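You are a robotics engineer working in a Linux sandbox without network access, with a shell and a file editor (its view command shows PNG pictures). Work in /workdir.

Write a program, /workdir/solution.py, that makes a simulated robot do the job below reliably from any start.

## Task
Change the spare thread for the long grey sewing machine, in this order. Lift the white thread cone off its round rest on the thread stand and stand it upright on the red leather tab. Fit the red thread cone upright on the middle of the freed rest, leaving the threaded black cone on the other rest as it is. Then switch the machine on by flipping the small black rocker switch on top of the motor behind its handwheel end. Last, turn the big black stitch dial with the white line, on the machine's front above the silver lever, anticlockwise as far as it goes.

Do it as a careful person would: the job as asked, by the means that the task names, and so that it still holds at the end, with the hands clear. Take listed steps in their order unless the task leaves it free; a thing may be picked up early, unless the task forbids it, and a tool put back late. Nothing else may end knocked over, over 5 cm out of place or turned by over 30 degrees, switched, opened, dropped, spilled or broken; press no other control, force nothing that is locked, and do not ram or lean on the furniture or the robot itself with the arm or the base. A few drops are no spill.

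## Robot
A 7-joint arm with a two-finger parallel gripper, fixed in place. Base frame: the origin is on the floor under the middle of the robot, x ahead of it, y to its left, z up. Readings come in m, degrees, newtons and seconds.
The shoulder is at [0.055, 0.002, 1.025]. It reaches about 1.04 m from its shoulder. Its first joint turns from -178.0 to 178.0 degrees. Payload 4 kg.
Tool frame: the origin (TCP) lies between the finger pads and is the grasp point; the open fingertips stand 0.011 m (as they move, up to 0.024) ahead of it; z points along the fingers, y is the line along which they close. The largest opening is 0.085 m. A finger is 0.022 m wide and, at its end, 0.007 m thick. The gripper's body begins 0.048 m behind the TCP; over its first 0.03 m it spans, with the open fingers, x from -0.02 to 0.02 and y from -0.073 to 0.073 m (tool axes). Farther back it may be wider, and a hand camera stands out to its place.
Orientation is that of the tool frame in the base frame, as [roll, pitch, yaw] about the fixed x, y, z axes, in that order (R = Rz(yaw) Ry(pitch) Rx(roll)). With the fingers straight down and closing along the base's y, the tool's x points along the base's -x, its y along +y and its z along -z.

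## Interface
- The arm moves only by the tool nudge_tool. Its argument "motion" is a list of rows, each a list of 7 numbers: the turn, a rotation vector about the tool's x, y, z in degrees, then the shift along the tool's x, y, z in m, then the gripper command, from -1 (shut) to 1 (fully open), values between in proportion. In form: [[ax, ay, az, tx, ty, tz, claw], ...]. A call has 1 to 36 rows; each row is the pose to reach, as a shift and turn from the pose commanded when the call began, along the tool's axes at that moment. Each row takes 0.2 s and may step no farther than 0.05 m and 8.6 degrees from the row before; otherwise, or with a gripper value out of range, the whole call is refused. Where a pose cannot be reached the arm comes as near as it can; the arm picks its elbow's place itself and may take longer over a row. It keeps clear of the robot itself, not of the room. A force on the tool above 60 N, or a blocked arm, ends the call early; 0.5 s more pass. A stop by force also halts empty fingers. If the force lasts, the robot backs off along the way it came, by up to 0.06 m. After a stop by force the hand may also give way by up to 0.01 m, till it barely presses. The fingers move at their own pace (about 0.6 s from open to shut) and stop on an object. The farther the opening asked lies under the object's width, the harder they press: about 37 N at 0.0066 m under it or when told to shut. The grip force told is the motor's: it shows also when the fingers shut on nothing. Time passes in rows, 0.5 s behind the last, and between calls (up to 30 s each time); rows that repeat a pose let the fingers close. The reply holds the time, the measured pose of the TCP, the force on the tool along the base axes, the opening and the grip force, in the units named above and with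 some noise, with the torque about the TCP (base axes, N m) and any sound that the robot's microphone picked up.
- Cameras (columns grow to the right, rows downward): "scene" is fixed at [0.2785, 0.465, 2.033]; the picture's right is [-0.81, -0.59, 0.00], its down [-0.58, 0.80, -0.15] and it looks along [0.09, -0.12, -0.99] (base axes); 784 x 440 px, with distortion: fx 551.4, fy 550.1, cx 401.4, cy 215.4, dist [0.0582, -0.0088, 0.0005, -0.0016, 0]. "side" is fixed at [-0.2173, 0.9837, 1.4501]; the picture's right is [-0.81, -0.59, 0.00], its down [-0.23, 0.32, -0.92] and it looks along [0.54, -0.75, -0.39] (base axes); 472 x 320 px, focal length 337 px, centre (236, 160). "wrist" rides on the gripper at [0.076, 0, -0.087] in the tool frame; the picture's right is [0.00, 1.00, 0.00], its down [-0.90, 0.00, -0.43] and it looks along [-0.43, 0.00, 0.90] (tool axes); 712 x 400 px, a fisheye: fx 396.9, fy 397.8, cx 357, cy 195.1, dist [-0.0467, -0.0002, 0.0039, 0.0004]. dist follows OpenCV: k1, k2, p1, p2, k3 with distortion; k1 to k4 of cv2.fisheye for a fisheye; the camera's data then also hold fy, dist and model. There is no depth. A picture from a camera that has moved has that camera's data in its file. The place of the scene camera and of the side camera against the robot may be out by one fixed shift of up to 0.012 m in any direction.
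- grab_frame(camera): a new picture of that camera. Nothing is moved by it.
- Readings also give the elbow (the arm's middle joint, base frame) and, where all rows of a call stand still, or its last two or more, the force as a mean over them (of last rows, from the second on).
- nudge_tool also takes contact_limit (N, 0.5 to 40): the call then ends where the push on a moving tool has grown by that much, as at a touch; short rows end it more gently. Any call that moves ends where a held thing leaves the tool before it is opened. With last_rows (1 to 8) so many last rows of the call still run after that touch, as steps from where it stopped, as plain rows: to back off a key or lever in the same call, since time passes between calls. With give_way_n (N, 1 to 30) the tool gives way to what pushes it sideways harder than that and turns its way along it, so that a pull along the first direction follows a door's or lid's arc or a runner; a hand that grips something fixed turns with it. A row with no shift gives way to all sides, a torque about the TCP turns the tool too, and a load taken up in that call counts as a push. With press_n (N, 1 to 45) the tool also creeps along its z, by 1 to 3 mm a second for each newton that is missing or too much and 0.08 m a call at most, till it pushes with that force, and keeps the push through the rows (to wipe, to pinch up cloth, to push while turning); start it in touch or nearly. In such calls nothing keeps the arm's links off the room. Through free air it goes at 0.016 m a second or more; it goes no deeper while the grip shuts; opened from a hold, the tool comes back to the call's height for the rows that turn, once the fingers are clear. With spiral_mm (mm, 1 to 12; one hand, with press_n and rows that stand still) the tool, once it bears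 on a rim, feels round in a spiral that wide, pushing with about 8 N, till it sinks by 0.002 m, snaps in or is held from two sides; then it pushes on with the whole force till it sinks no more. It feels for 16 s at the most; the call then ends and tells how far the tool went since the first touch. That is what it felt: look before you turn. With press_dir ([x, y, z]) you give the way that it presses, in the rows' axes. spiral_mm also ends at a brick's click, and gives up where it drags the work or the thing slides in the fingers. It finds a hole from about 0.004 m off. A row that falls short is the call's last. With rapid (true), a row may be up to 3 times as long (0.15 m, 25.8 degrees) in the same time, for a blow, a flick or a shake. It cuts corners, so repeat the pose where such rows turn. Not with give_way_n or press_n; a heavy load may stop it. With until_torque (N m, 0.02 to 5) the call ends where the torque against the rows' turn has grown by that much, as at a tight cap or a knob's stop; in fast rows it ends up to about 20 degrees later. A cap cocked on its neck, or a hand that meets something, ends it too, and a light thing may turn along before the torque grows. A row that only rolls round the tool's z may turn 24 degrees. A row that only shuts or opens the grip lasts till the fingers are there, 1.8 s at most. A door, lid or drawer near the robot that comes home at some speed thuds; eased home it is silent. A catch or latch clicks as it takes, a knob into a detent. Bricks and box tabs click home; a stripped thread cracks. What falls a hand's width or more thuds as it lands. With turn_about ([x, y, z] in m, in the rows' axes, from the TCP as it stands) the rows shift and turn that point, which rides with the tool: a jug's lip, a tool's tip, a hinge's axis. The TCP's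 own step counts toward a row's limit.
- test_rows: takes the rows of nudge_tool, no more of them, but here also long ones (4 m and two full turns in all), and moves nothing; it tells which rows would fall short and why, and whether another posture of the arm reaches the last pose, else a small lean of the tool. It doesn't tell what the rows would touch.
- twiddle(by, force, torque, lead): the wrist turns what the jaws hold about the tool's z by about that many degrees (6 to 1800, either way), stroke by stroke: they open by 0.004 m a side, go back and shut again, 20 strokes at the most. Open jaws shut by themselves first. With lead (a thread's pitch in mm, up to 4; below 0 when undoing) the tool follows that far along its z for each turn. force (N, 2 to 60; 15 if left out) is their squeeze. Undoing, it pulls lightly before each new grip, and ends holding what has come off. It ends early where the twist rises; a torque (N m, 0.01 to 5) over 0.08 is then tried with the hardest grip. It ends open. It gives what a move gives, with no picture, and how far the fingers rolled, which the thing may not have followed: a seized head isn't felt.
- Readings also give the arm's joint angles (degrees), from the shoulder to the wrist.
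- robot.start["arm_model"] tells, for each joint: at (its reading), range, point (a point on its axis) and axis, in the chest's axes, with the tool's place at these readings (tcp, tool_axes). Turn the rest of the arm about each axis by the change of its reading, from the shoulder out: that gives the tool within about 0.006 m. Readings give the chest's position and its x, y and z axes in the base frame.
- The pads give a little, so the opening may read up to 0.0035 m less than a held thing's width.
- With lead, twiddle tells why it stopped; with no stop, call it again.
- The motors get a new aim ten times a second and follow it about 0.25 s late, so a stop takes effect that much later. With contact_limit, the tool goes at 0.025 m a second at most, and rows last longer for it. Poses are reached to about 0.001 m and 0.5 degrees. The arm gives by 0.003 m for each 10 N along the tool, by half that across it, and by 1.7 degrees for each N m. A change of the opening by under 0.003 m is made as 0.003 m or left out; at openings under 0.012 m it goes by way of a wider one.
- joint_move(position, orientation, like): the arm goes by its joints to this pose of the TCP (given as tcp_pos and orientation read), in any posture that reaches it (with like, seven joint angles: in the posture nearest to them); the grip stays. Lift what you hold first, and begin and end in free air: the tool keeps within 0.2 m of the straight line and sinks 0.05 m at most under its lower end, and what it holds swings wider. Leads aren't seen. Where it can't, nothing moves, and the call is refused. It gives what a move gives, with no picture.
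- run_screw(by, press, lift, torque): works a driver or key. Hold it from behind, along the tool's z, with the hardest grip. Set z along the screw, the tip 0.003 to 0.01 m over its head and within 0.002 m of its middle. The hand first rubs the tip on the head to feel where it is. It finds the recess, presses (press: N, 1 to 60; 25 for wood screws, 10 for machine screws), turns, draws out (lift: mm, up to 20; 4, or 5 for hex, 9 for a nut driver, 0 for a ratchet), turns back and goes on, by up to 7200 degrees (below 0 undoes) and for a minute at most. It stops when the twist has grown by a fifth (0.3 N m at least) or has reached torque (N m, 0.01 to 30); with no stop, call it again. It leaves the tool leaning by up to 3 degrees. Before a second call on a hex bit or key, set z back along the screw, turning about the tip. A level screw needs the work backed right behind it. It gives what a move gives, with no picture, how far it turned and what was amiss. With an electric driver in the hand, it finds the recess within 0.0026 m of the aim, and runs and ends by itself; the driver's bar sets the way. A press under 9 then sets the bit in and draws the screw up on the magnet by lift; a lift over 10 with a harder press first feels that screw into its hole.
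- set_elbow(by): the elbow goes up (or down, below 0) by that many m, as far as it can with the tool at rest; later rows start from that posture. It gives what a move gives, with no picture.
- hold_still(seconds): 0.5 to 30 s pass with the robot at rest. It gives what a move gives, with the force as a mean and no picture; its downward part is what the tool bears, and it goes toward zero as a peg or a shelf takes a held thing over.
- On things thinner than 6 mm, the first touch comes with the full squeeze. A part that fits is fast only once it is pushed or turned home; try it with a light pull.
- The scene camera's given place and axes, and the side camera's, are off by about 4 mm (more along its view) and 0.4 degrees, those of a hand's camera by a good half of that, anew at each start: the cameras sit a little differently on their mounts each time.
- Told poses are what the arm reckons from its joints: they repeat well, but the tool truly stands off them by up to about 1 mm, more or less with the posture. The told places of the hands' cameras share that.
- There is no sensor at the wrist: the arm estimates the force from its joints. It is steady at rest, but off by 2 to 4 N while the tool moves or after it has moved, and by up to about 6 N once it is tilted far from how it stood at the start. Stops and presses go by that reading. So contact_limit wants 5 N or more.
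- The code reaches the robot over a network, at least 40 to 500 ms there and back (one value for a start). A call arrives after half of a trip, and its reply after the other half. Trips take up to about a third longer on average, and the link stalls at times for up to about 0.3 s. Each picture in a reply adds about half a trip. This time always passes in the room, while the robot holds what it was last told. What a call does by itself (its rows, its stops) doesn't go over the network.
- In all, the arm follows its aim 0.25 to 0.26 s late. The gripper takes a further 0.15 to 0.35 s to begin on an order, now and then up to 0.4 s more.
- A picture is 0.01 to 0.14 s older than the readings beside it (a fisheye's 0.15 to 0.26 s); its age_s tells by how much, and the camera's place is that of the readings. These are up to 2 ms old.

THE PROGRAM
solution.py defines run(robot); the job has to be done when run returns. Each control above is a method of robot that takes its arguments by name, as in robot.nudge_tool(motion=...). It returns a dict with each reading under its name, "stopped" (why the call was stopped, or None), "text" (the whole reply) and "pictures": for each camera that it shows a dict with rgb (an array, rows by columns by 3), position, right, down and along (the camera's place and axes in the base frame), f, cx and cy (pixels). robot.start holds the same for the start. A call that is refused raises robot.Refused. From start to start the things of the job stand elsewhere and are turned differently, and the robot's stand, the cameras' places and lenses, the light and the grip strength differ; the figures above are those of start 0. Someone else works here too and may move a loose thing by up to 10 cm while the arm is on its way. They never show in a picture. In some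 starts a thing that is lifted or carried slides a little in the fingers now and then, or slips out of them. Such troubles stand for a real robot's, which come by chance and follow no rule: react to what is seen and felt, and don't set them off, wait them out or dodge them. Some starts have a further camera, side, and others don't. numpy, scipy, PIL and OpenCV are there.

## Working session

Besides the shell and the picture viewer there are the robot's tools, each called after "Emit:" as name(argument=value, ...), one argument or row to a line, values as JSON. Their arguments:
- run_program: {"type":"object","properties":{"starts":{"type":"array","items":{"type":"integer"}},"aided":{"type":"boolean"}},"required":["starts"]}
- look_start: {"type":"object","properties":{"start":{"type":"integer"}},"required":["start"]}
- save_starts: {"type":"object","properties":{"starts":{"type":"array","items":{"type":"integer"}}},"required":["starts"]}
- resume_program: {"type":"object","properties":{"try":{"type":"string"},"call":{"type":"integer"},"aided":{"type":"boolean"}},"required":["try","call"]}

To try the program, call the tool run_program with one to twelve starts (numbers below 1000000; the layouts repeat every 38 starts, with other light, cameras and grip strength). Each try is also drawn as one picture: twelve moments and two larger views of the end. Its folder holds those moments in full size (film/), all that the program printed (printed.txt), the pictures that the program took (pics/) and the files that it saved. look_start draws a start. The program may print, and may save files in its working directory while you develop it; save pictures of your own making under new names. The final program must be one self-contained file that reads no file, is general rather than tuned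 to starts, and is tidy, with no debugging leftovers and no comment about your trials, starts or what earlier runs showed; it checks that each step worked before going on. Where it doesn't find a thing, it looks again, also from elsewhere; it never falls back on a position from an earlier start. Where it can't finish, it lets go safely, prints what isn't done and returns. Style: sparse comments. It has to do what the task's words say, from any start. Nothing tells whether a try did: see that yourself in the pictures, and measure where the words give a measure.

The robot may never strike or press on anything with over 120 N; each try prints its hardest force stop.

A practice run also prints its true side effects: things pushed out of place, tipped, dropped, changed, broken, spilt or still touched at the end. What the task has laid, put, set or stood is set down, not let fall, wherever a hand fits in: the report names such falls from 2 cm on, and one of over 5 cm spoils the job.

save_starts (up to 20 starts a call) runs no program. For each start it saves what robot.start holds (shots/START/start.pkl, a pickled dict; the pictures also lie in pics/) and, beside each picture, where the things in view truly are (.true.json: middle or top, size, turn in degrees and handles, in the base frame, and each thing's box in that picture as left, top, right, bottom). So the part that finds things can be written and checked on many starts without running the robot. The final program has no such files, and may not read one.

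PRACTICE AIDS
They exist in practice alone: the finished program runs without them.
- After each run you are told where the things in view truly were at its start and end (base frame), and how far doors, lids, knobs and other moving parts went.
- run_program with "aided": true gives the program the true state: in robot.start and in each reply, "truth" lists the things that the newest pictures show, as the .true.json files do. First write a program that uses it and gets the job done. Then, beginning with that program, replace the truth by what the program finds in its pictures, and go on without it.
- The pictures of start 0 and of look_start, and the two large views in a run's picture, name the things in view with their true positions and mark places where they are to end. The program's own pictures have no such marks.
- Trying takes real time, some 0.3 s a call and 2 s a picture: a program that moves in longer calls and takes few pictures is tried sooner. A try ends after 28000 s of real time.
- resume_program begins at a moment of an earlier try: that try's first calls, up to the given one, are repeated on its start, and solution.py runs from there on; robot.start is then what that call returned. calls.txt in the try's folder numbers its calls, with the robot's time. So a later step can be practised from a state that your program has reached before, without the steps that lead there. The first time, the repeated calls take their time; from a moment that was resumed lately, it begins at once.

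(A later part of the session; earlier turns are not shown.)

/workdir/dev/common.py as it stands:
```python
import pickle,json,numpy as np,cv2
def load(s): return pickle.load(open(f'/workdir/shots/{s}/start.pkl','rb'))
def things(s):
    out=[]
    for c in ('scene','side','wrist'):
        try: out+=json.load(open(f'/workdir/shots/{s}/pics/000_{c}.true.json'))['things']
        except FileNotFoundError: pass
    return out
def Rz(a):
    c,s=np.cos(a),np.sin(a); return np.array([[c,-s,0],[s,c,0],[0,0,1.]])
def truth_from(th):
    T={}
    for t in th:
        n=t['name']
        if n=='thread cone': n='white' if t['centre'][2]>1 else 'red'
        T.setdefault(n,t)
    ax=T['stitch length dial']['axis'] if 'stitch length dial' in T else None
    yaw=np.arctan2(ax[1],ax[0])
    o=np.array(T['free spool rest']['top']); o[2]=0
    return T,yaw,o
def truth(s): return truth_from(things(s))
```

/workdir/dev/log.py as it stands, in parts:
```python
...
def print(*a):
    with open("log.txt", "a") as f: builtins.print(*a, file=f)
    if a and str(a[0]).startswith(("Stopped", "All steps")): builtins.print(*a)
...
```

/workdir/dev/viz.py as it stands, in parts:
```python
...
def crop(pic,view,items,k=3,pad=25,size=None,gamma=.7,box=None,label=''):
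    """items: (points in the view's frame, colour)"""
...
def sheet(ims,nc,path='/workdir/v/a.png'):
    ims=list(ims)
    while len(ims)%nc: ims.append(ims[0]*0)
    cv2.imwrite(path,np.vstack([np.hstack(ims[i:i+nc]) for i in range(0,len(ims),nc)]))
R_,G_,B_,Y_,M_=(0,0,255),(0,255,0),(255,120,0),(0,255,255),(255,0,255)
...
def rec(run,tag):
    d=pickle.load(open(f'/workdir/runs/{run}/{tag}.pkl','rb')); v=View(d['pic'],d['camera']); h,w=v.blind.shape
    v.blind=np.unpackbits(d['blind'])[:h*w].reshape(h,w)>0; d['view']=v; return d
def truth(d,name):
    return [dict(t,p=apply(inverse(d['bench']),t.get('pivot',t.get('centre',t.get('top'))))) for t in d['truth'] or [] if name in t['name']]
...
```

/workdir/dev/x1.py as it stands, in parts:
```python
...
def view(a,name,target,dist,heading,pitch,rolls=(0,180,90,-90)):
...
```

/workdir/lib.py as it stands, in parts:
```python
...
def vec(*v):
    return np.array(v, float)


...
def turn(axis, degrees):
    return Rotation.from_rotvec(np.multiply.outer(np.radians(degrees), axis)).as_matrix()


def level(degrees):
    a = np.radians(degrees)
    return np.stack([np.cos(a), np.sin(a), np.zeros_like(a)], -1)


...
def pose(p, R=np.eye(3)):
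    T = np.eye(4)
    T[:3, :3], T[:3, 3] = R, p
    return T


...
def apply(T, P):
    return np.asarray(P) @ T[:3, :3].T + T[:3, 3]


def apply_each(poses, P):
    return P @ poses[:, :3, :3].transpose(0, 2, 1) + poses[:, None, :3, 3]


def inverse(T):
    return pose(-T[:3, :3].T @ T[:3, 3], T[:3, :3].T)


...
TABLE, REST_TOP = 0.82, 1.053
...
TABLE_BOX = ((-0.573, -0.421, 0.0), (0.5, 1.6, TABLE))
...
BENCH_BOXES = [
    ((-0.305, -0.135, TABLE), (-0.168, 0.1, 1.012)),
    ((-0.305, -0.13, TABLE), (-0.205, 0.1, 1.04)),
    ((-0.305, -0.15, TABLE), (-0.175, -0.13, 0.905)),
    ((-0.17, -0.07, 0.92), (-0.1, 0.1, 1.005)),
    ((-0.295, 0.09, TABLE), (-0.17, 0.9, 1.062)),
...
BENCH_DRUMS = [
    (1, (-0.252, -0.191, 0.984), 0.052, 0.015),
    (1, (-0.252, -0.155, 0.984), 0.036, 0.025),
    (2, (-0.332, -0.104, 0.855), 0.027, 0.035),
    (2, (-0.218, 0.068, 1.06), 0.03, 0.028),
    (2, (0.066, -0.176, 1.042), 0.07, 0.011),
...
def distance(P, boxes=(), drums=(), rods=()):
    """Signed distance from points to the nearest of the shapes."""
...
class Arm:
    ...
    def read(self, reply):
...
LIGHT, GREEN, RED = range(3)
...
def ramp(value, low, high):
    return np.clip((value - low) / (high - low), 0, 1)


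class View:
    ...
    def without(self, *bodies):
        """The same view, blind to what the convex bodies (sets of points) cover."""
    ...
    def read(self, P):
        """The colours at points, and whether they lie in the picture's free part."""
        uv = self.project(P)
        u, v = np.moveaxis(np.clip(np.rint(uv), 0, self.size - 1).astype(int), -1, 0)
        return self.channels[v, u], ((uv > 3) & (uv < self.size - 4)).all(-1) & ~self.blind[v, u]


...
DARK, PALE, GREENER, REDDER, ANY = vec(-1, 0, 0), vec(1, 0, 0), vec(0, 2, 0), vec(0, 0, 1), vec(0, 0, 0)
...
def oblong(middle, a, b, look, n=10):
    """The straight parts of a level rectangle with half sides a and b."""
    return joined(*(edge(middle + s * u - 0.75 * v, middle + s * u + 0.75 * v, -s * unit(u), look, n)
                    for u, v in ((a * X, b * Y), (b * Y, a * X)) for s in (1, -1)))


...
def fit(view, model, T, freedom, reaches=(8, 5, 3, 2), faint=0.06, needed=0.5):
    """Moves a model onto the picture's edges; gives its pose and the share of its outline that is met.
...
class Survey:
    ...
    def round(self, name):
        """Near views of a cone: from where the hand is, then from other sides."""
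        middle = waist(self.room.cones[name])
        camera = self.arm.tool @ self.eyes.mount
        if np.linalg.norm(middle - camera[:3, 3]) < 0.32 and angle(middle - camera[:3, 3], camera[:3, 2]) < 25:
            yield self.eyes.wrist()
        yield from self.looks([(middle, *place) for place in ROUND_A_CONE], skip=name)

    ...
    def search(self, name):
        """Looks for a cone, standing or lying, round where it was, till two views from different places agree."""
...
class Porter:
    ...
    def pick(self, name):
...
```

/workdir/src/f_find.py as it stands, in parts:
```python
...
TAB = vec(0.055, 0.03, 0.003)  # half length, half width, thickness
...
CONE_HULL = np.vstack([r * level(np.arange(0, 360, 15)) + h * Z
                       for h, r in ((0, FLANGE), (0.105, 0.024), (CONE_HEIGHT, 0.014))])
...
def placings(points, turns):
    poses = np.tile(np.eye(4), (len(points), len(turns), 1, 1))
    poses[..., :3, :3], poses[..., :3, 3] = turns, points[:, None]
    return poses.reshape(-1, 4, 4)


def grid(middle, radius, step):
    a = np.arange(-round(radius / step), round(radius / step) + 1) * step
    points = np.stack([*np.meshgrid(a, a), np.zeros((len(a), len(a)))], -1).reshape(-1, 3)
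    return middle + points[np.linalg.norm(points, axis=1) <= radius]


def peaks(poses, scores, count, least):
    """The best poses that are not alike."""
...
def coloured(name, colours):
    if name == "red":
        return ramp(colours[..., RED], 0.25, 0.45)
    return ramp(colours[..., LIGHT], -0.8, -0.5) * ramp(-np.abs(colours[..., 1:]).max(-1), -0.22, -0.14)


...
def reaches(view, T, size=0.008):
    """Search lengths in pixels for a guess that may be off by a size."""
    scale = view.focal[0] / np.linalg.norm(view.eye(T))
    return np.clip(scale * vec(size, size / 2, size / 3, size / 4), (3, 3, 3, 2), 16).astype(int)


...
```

```bash
cd /workdir; cat > /tmp/a.py <<'EOF'
import sys; sys.path.insert(0,'/workdir/dev')
from viz import *
ims=[]
run='026_start211'
true=pose(vec(-.285,-.217,.823),turn(Z,-9)); seen=pose(vec(-.288,-.236,.823),turn(Z,172.4))
o=oblong(0*Z,TAB[0],TAB[1],ANY).points
wheel=np.vstack([vec(-0.252,-0.191+s*.015,0.984)+0.052*level(np.arange(0,360,15))@turn(X,90).T for s in (1,-1)])
for tag in ['scene07','wrist06','wrist08','wrist09']:
    d=rec(run,tag); v=d['view']
    ims.append(crop(d['pic'],v,[(apply(true,o),G_),(apply(seen,o),R_),(wheel,B_)],size=(450,450),label=tag))
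import pickle
sheet(ims,4)
EOF
python3 /tmp/a.py; ls runs/026_start211 runs/026_start211/pics | head -60
cat > /tmp/b.py <<'EOF'
import glob,re,json
for p in sorted(glob.glob('/workdir/runs/*/log.txt')):
    g0=None
    for l in open(p):
        m=re.search(r'> pick (\w+)',l)
        if m: name=m.group(1)
        m=re.search(r'hold gap (\S+) force (\S+) in tool (\[.*?\])',l)
        if m: g0=g=float(m.group(1)); F=m.group(2); first=True
        m=re.search(r'\* gap (\S+) -> (\S+)',l)
        if m: g=float(m.group(2))
        m=re.search(r'lower spot (\[.*?\]) foot (\[.*?\])',l)
        if m and g0 and g0-g>0.0005 and first:
            first=False
            res=json.loads(m.group(2))[2]-json.loads(m.group(1))[2]; est=(g0-g)/.2*1e3
            print(p.split('/')[-2],name,'g0 %.1f dg %.1f est %.1f actual %.1f ratio %.3f'%(g0*1e3,(g0-g)*1e3,est,est+res,(g0-g)*1e3/max(est+res,.1)))
EOF
python3 /tmp/b.py
```

```text
runs/026_start211:
calls.txt
film
film.png
log.txt
pics
printed.txt
scene07.pkl
solution.py
wrist02.pkl
wrist03.pkl
wrist04.pkl
wrist05.pkl
wrist06.pkl
wrist08.pkl
wrist09.pkl
wrist10.pkl
wrist11.pkl
wrist12.pkl
wrist13.pkl
wrist14.pkl
wrist15.pkl
wrist16.pkl
wrist17.pkl
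wrist18.pkl
wrist19.pkl
wrist20.pkl

runs/026_start211/pics:
000_scene.json
000_scene.png
000_side.json
000_side.png
000_wrist.json
000_wrist.png
001_scene.json
001_scene.png
006_wrist.json
006_wrist.png
011_wrist.json
011_wrist.png
017_wrist.json
017_wrist.png
021_wrist.json
021_wrist.png
033_wrist.json
033_wrist.png
034_scene.json
034_scene.png
048_wrist.json
048_wrist.png
052_wrist.json
052_wrist.png
057_wrist.json
057_wrist.png
060_wrist.json
060_wrist.png
064_wrist.json
064_wrist.png
085_wrist.json
010_start0 white g0 48.4 dg 2.4 est 12.0 actual 3.4 ratio 0.706
010_start3 white g0 46.9 dg 0.9 est 4.5 actual -0.6 ratio 9.000
010_start4 red g0 53.6 dg 8.5 est 42.5 actual 36.9 ratio 0.230
010_start6 white g0 46.7 dg 3.2 est 16.0 actual 14.0 ratio 0.229
010_start7 white g0 47.3 dg 4.1 est 20.5 actual 11.4 ratio 0.360
015_start11 white g0 47.3 dg 3.3 est 16.5 actual 17.9 ratio 0.184
015_start11 red g0 54.8 dg 1.1 est 5.5 actual 2.1 ratio 0.524
015_start3 red g0 53.2 dg 3.9 est 19.5 actual 20.4 ratio 0.191
016_start14 red g0 52.9 dg 4.2 est 21.0 actual 21.5 ratio 0.195
016_start20 white g0 48.8 dg 2.0 est 10.0 actual 7.3 ratio 0.274
016_start20 red g0 51.2 dg 1.6 est 8.0 actual 11.8 ratio 0.136
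016_start21 white g0 46.7 dg 3.9 est 19.5 actual 17.9 ratio 0.218
016_start21 white g0 48.0 dg 0.7 est 3.5 actual -1.1 ratio 7.000
016_start21 white g0 47.3 dg 1.3 est 6.5 actual -0.6 ratio 13.000
016_start21 white g0 46.5 dg 1.0 est 5.0 actual -1.7 ratio 10.000
016_start22 red g0 53.1 dg 0.6 est 3.0 actual 0.1 ratio 6.000
016_start23 white g0 46.4 dg 1.6 est 8.0 actual 3.9 ratio 0.410
016_start23 red g0 52.1 dg 1.4 est 7.0 actual 1.9 ratio 0.737
017_start21 white g0 46.7 dg 1.2 est 6.0 actual 0.8 ratio 1.500
020_start27 red g0 52.0 dg 2.8 est 14.0 actual 15.8 ratio 0.177
020_start28 white g0 47.2 dg 3.2 est 16.0 actual 18.1 ratio 0.177
020_start30 white g0 46.9 dg 1.7 est 8.5 actual 4.2 ratio 0.405
020_start31 white g0 46.8 dg 1.2 est 6.0 actual 0.7 ratio 1.714
020_start31 red g0 54.3 dg 0.8 est 4.0 actual 1.7 ratio 0.471
021_start10 white g0 47.3 dg 0.6 est 3.0 actual -1.2 ratio 6.000
021_start9 red g0 54.3 dg 4.0 est 20.0 actual 8.2 ratio 0.488
022_start116 white g0 46.6 dg 1.1 est 5.5 actual 0.3 ratio 3.667
022_start116 red g0 54.0 dg 0.7 est 3.5 actual 0.9 ratio 0.778
025_start129 white g0 47.3 dg 0.5 est 2.5 actual -0.6 ratio 5.000
025_start140 red g0 54.0 dg 6.4 est 32.0 actual 42.9 ratio 0.149
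025_start200 white g0 47.2 dg 1.3 est 6.5 actual 0.7 ratio 1.857
025_start200 red g0 53.5 dg 0.7 est 3.5 actual 0.8 ratio 0.875
025_start202 red g0 51.6 dg 2.3 est 11.5 actual 16.8 ratio 0.137
025_start207 white g0 49.0 dg 1.1 est 5.5 actual 2.7 ratio 0.407
025_start207 red g0 52.0 dg 1.7 est 8.5 actual 4.5 ratio 0.378
026_start202 white g0 48.4 dg 0.8 est 4.0 actual 3.8 ratio 0.211
026_start202 red g0 51.6 dg 1.1 est 5.5 actual -0.0 ratio 11.000
026_start210 white g0 48.5 dg 1.3 est 6.5 actual 5.3 ratio 0.245
026_start211 white g0 47.4 dg 0.8 est 4.0 actual -0.3 ratio 8.000
026_start215 white g0 47.4 dg 1.5 est 7.5 actual 0.3 ratio 5.000
026_start215 red g0 52.9 dg 4.8 est 24.0 actual 24.7 ratio 0.194
026_start216 white g0 46.8 dg 6.8 est 34.0 actual 41.0 ratio 0.166
026_start217 white g0 48.4 dg 1.2 est 6.0 actual 6.0 ratio 0.200
026_start217 red g0 51.9 dg 7.5 est 37.5 actual 54.3 ratio 0.138
```

View /workdir/v/a.png

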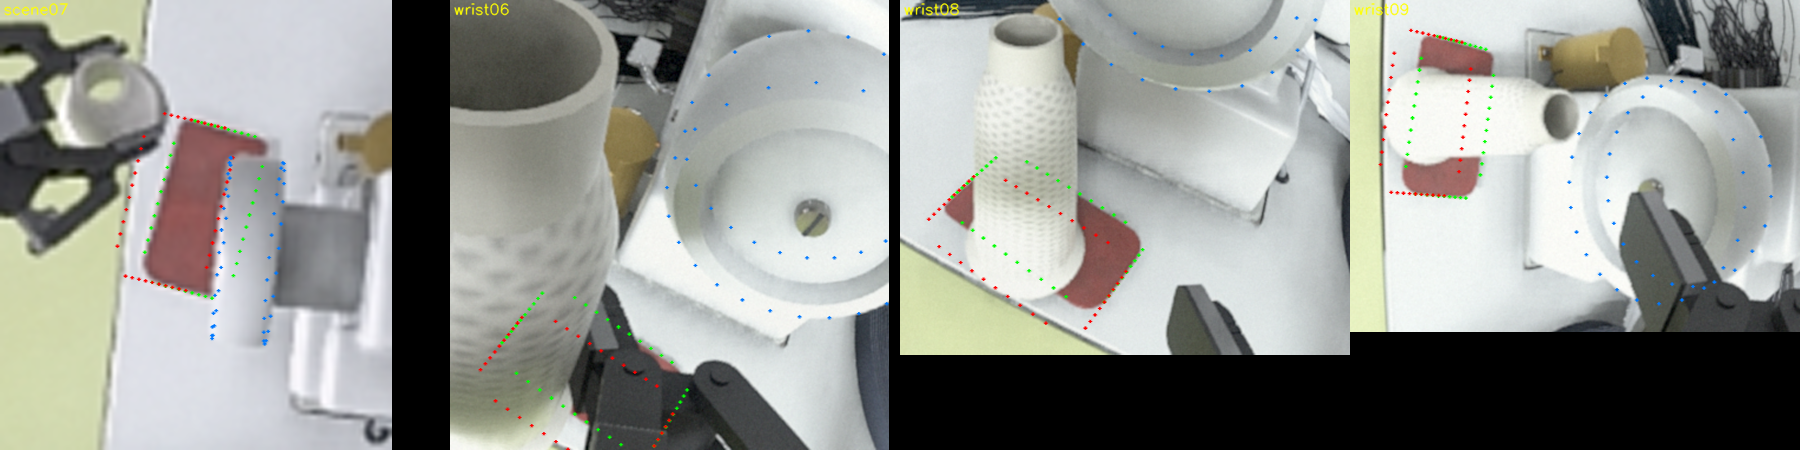

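```bash
cd /workdir; ls shots | wc -l; nproc; cat > dev/tabs.py <<'EOF'
import sys,re,os; sys.path.insert(0,'/workdir/dev')
from viz import *
from multiprocessing import Pool
WHEEL=np.vstack([vec(-0.252,y,0.984)+0.052*level(np.arange(0,360,15))@turn(X,90).T for y in (-.206,-.176)])
def table(step, height=TABLE, middle=vec(-0.25, -0.2, 0), radius=0.45):
    P = grid(vec(*middle[:2], height), radius, step)
    return P[(P[:, :2] > TABLE_BOX[0][:2]).all(1) & (distance(P + 0.015 * Z, BENCH_BOXES, BENCH_DRUMS) > 0.015)]
def cands(view, middles, needed=0.6):
    colours, shown = view.read(middles)
    red = middles[shown & (coloured("red", colours) > 0.5)]
    if not len(red): return []
    poses = placings(middles[cdist(middles, red).min(1) < 0.04], turn(Z, np.arange(0, 180, 10)))
    inside = np.array([(x, y, 0) for x in np.linspace(-0.047, 0.047, 6) for y in (-0.022, 0, 0.022)])
    def sc(poses):
        (inner, seen_in), (outer, seen_out) = (view.read(apply_each(poses, P)) for P in (
            inside, oblong(0 * Z, TAB[0] + 0.007, TAB[1] + 0.007, ANY, 4).points))
        leather = coloured("red", inner) * ramp(-inner[..., RED], -0.9, -0.75)
        return (seen_in * (2 * leather - 1)).mean(1) - (seen_out * coloured("red", outer)).mean(1), (seen_in*leather).sum(1)/np.maximum(seen_in.sum(1),1), seen_in.mean(1)
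    outline = oblong(0 * Z, TAB[0] - 0.0015, TAB[1] - 0.0015, REDDER); out=[]
    for guess in peaks(poses, sc(poses)[0], 3, 0.15):
        T, share = fit(view, lambda eye: outline, guess, (0.01, 0.01, 0, 0, 0, 8), reaches(view, guess), needed=needed)
        out.append((T[:3,3],share,*(float(a[0]) for a in sc(T[None]))))
    return out
def job(a):
    run,tag,after=a; s=int(run.split('start')[1])%38
    T,yaw,o=common.truth(s); B=pose(o,turn(Z,np.degrees(yaw)))
    true=apply(inverse(B),T['leather tab']['centre'])
    d=rec(run,tag); cones=list(d['cones'].values())+([] if d['held'] is None else [d['tool']@d['held']])
    if after: cones=[pose(vec(*after[:2],.8215))]+[c for n,c in d['cones'].items() if n!='white']
    res=[]
    for extra in ([],[WHEEL]):
        v=d['view'].without(*(apply(c,CONE_HULL) for c in cones),*extra)
        C=cands(v,table(.004,.823,np.array(after),.16),.3) if after else cands(v,table(.006,.823))
        res.append([(np.linalg.norm((c[0]-true)[:2])*1e3,*c[1:]) for c in C])
    return run,tag,bool(after),res
if __name__=='__main__':
    J=[]
    for lp in sorted(glob.glob('/workdir/runs/02[0256]*/log.txt')):
        run=lp.split('/')[-2]; after=None; put=False
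        for l in open(lp):
            if 'lower' in l: put=True
            m=re.search(r'find_cone \w+ white.*= (\[.*?\])',l)
            if m and put: after=[x/1e3 for x in eval(m.group(1))]
            m=re.search(r'find_tab (\w+\d)',l)
            if m and os.path.exists(f'/workdir/runs/{run}/{m.group(1)}.pkl'): J.append((run,m.group(1),after))
        J.append((run,'wrist02',None))
    with Pool() as p: R=p.map(job,J)
    pickle.dump(R,open('/tmp/tabs.pkl','wb')); print(len(R))
EOF
OMP_NUM_THREADS=1 python3 dev/tabs.py; cat > /tmp/c.py <<'EOF'
import pickle,numpy as np
R=pickle.load(open('/tmp/tabs.pkl','rb'))
def ev(name,k,pick):
    for kind in ('scene0','wrist0','after'):
        S=[r for r in R if ('after' if r[2] else r[1][:5]+'0')==kind]
        E=[(pick(r[3][k]),r) for r in S]; e=np.array([x[0][0] for x in E if x[0]])
        print(name,kind,'n',len(S),'found',len(e),'>6mm',[(r[0][4:],r[1],tuple(np.round(x,2).tolist())) for x,r in E if x and x[0]>6],'median %.1f'%np.median(e))
ev('old',0,lambda C:max([c for c in C if c[1]>.6],key=lambda c:c[1],default=None))
ev('mask',1,lambda C:max([c for c in C if c[1]>.6],key=lambda c:c[1],default=None))
for t in (.7,.8,.9): ev(f'mask+{t}',1,lambda C:max([c for c in C if c[1]>.6 and c[3]>t],key=lambda c:c[1]+c[2],default=None))
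EOF
python3 /tmp/c.py
```

```text
40
2
208
old scene0 n 40 found 8 >6mm [('start211', 'scene07', (19.24, 0.91, 0.44, 0.75, 0.89))] median 1.2
old wrist0 n 80 found 35 >6mm [('start27', 'wrist02', (7.68, 1.0, 1.0, 1.0, 1.0)), ('start28', 'wrist02', (14.81, 1.0, 1.0, 1.0, 1.0)), ('start29', 'wrist02', (9.89, 1.0, 1.0, 1.0, 1.0)), ('start30', 'wrist02', (10.57, 1.0, 1.0, 1.0, 1.0)), ('start31', 'wrist02', (7.57, 1.0, 1.0, 1.0, 1.0)), ('start32', 'wrist02', (8.12, 1.0, 1.0, 1.0, 1.0)), ('start112', 'wrist02', (17.52, 1.0, 0.83, 1.0, 0.83)), ('start124', 'wrist02', (8.93, 1.0, 1.0, 1.0, 1.0)), ('start127', 'wrist02', (14.27, 1.0, 1.0, 1.0, 1.0)), ('start149', 'wrist02', (6.03, 1.0, 1.0, 1.0, 1.0)), ('start200', 'wrist02', (8.77, 1.0, 1.0, 1.0, 1.0)), ('start203', 'wrist02', (6.69, 1.0, 1.0, 1.0, 1.0)), ('start204', 'wrist02', (9.79, 1.0, 1.0, 1.0, 1.0)), ('start205', 'wrist02', (8.71, 1.0, 1.0, 1.0, 1.0)), ('start203', 'wrist02', (6.51, 1.0, 1.0, 1.0, 1.0)), ('start208', 'wrist02', (10.65, 1.0, 1.0, 1.0, 1.0)), ('start211', 'wrist02', (8.39, 1.0, 1.0, 1.0, 1.0)), ('start214', 'wrist02', (7.14, 1.0, 0.83, 1.0, 0.83)), ('start215', 'wrist02', (9.15, 1.0, 1.0, 1.0, 1.0)), ('start217', 'wrist02', (6.42, 1.0, 1.0, 1.0, 1.0))] median 6.5
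old after n 88 found 85 >6mm [('start126', 'wrist08', (34.42, 0.74, 0.15, 0.8, 0.28)), ('start140', 'wrist09', (6.87, 0.88, 0.28, 1.0, 0.28)), ('start140', 'wrist19', (7.0, 1.0, 0.28, 1.0, 0.28)), ('start200', 'wrist08', (34.73, 0.85, 0.17, 1.0, 0.17)), ('start206', 'wrist08', (6.22, 0.82, 0.44, 1.0, 0.44)), ('start214', 'wrist08', (8.33, 0.97, 0.21, 0.77, 0.39))] median 3.0
mask scene0 n 40 found 4 >6mm [] median 1.3
mask wrist0 n 80 found 35 >6mm [('start27', 'wrist02', (7.68, 1.0, 1.0, 1.0, 1.0)), ('start28', 'wrist02', (14.81, 1.0, 1.0, 1.0, 1.0)), ('start29', 'wrist02', (9.89, 1.0, 1.0, 1.0, 1.0)), ('start30', 'wrist02', (10.57, 1.0, 1.0, 1.0, 1.0)), ('start31', 'wrist02', (7.57, 1.0, 1.0, 1.0, 1.0)), ('start32', 'wrist02', (8.12, 1.0, 1.0, 1.0, 1.0)), ('start112', 'wrist02', (17.52, 1.0, 0.83, 1.0, 0.83)), ('start124', 'wrist02', (8.93, 1.0, 1.0, 1.0, 1.0)), ('start127', 'wrist02', (14.27, 1.0, 1.0, 1.0, 1.0)), ('start149', 'wrist02', (6.03, 1.0, 1.0, 1.0, 1.0)), ('start200', 'wrist02', (8.77, 1.0, 1.0, 1.0, 1.0)), ('start203', 'wrist02', (6.69, 1.0, 1.0, 1.0, 1.0)), ('start204', 'wrist02', (9.79, 1.0, 1.0, 1.0, 1.0)), ('start205', 'wrist02', (8.71, 1.0, 1.0, 1.0, 1.0)), ('start203', 'wrist02', (6.51, 1.0, 1.0, 1.0, 1.0)), ('start208', 'wrist02', (10.65, 1.0, 1.0, 1.0, 1.0)), ('start211', 'wrist02', (8.39, 1.0, 1.0, 1.0, 1.0)), ('start214', 'wrist02', (7.14, 1.0, 0.83, 1.0, 0.83)), ('start215', 'wrist02', (9.15, 1.0, 1.0, 1.0, 1.0)), ('start217', 'wrist02', (6.42, 1.0, 1.0, 1.0, 1.0))] median 6.5
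mask after n 88 found 85 >6mm [('start126', 'wrist08', (34.42, 0.74, 0.15, 0.8, 0.28)), ('start140', 'wrist09', (6.87, 0.88, 0.28, 1.0, 0.28)), ('start140', 'wrist19', (7.0, 1.0, 0.28, 1.0, 0.28)), ('start200', 'wrist08', (34.73, 0.85, 0.17, 1.0, 0.17)), ('start206', 'wrist08', (6.22, 0.82, 0.44, 1.0, 0.44)), ('start214', 'wrist08', (8.33, 0.97, 0.21, 0.77, 0.39))] median 3.0
mask+0.7 scene0 n 40 found 4 >6mm [] median 1.3
mask+0.7 wrist0 n 80 found 35 >6mm [('start27', 'wrist02', (7.68, 1.0, 1.0, 1.0, 1.0)), ('start28', 'wrist02', (14.81, 1.0, 1.0, 1.0, 1.0)), ('start29', 'wrist02', (9.89, 1.0, 1.0, 1.0, 1.0)), ('start30', 'wrist02', (10.57, 1.0, 1.0, 1.0, 1.0)), ('start31', 'wrist02', (7.57, 1.0, 1.0, 1.0, 1.0)), ('start32', 'wrist02', (8.12, 1.0, 1.0, 1.0, 1.0)), ('start112', 'wrist02', (17.52, 1.0, 0.83, 1.0, 0.83)), ('start124', 'wrist02', (8.93, 1.0, 1.0, 1.0, 1.0)), ('start127', 'wrist02', (14.27, 1.0, 1.0, 1.0, 1.0)), ('start149', 'wrist02', (6.03, 1.0, 1.0, 1.0, 1.0)), ('start200', 'wrist02', (8.77, 1.0, 1.0, 1.0, 1.0)), ('start203', 'wrist02', (6.69, 1.0, 1.0, 1.0, 1.0)), ('start204', 'wrist02', (9.79, 1.0, 1.0, 1.0, 1.0)), ('start205', 'wrist02', (8.71, 1.0, 1.0, 1.0, 1.0)), ('start203', 'wrist02', (6.51, 1.0, 1.0, 1.0, 1.0)), ('start208', 'wrist02', (10.65, 1.0, 1.0, 1.0, 1.0)), ('start211', 'wrist02', (8.39, 1.0, 1.0, 1.0, 1.0)), ('start214', 'wrist02', (7.14, 1.0, 0.83, 1.0, 0.83)), ('start215', 'wrist02', (9.15, 1.0, 1.0, 1.0, 1.0)), ('start217', 'wrist02', (6.42, 1.0, 1.0, 1.0, 1.0))] median 6.5
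mask+0.7 after n 88 found 82 >6mm [('start140', 'wrist09', (6.87, 0.88, 0.28, 1.0, 0.28)), ('start140', 'wrist19', (7.0, 1.0, 0.28, 1.0, 0.28)), ('start206', 'wrist08', (6.22, 0.82, 0.44, 1.0, 0.44)), ('start214', 'wrist08', (8.33, 0.97, 0.21, 0.77, 0.39))] median 3.0
mask+0.8 scene0 n 40 found 4 >6mm [] median 1.3
mask+0.8 wrist0 n 80 found 34 >6mm [('start27', 'wrist02', (7.68, 1.0, 1.0, 1.0, 1.0)), ('start28', 'wrist02', (14.81, 1.0, 1.0, 1.0, 1.0)), ('start29', 'wrist02', (9.89, 1.0, 1.0, 1.0, 1.0)), ('start30', 'wrist02', (10.57, 1.0, 1.0, 1.0, 1.0)), ('start31', 'wrist02', (7.57, 1.0, 1.0, 1.0, 1.0)), ('start32', 'wrist02', (8.12, 1.0, 1.0, 1.0, 1.0)), ('start112', 'wrist02', (17.52, 1.0, 0.83, 1.0, 0.83)), ('start124', 'wrist02', (8.93, 1.0, 1.0, 1.0, 1.0)), ('start127', 'wrist02', (14.27, 1.0, 1.0, 1.0, 1.0)), ('start149', 'wrist02', (6.03, 1.0, 1.0, 1.0, 1.0)), ('start200', 'wrist02', (8.77, 1.0, 1.0, 1.0, 1.0)), ('start203', 'wrist02', (6.69, 1.0, 1.0, 1.0, 1.0)), ('start204', 'wrist02', (9.79, 1.0, 1.0, 1.0, 1.0)), ('start205', 'wrist02', (8.71, 1.0, 1.0, 1.0, 1.0)), ('start203', 'wrist02', (6.51, 1.0, 1.0, 1.0, 1.0)), ('start208', 'wrist02', (10.65, 1.0, 1.0, 1.0, 1.0)), ('start211', 'wrist02', (8.39, 1.0, 1.0, 1.0, 1.0)), ('start214', 'wrist02', (7.14, 1.0, 0.83, 1.0, 0.83)), ('start215', 'wrist02', (9.15, 1.0, 1.0, 1.0, 1.0)), ('start217', 'wrist02', (6.42, 1.0, 1.0, 1.0, 1.0))] median 6.6
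mask+0.8 after n 88 found 81 >6mm [('start140', 'wrist09', (6.87, 0.88, 0.28, 1.0, 0.28)), ('start140', 'wrist19', (7.0, 1.0, 0.28, 1.0, 0.28)), ('start206', 'wrist08', (6.22, 0.82, 0.44, 1.0, 0.44)), ('start214', 'wrist08', (34.84, 0.93, 0.17, 0.89, 0.22))] median 3.0
mask+0.9 scene0 n 40 found 2 >6mm [] median 0.9
mask+0.9 wrist0 n 80 found 34 >6mm [('start27', 'wrist02', (7.68, 1.0, 1.0, 1.0, 1.0)), ('start28', 'wrist02', (14.81, 1.0, 1.0, 1.0, 1.0)), ('start29', 'wrist02', (9.89, 1.0, 1.0, 1.0, 1.0)), ('start30', 'wrist02', (10.57, 1.0, 1.0, 1.0, 1.0)), ('start31', 'wrist02', (7.57, 1.0, 1.0, 1.0, 1.0)), ('start32', 'wrist02', (8.12, 1.0, 1.0, 1.0, 1.0)), ('start112', 'wrist02', (17.52, 1.0, 0.83, 1.0, 0.83)), ('start124', 'wrist02', (8.93, 1.0, 1.0, 1.0, 1.0)), ('start127', 'wrist02', (14.27, 1.0, 1.0, 1.0, 1.0)), ('start149', 'wrist02', (6.03, 1.0, 1.0, 1.0, 1.0)), ('start200', 'wrist02', (8.77, 1.0, 1.0, 1.0, 1.0)), ('start203', 'wrist02', (6.69, 1.0, 1.0, 1.0, 1.0)), ('start204', 'wrist02', (9.79, 1.0, 1.0, 1.0, 1.0)), ('start205', 'wrist02', (8.71, 1.0, 1.0, 1.0, 1.0)), ('start203', 'wrist02', (6.51, 1.0, 1.0, 1.0, 1.0)), ('start208', 'wrist02', (10.65, 1.0, 1.0, 1.0, 1.0)), ('start211', 'wrist02', (8.39, 1.0, 1.0, 1.0, 1.0)), ('start214', 'wrist02', (7.14, 1.0, 0.83, 1.0, 0.83)), ('start215', 'wrist02', (9.15, 1.0, 1.0, 1.0, 1.0)), ('start217', 'wrist02', (6.42, 1.0, 1.0, 1.0, 1.0))] median 6.6
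mask+0.9 after n 88 found 78 >6mm [('start140', 'wrist09', (6.87, 0.88, 0.28, 1.0, 0.28)), ('start140', 'wrist19', (7.0, 1.0, 0.28, 1.0, 0.28)), ('start206', 'wrist08', (6.22, 0.82, 0.44, 1.0, 0.44))] median 3.1
```

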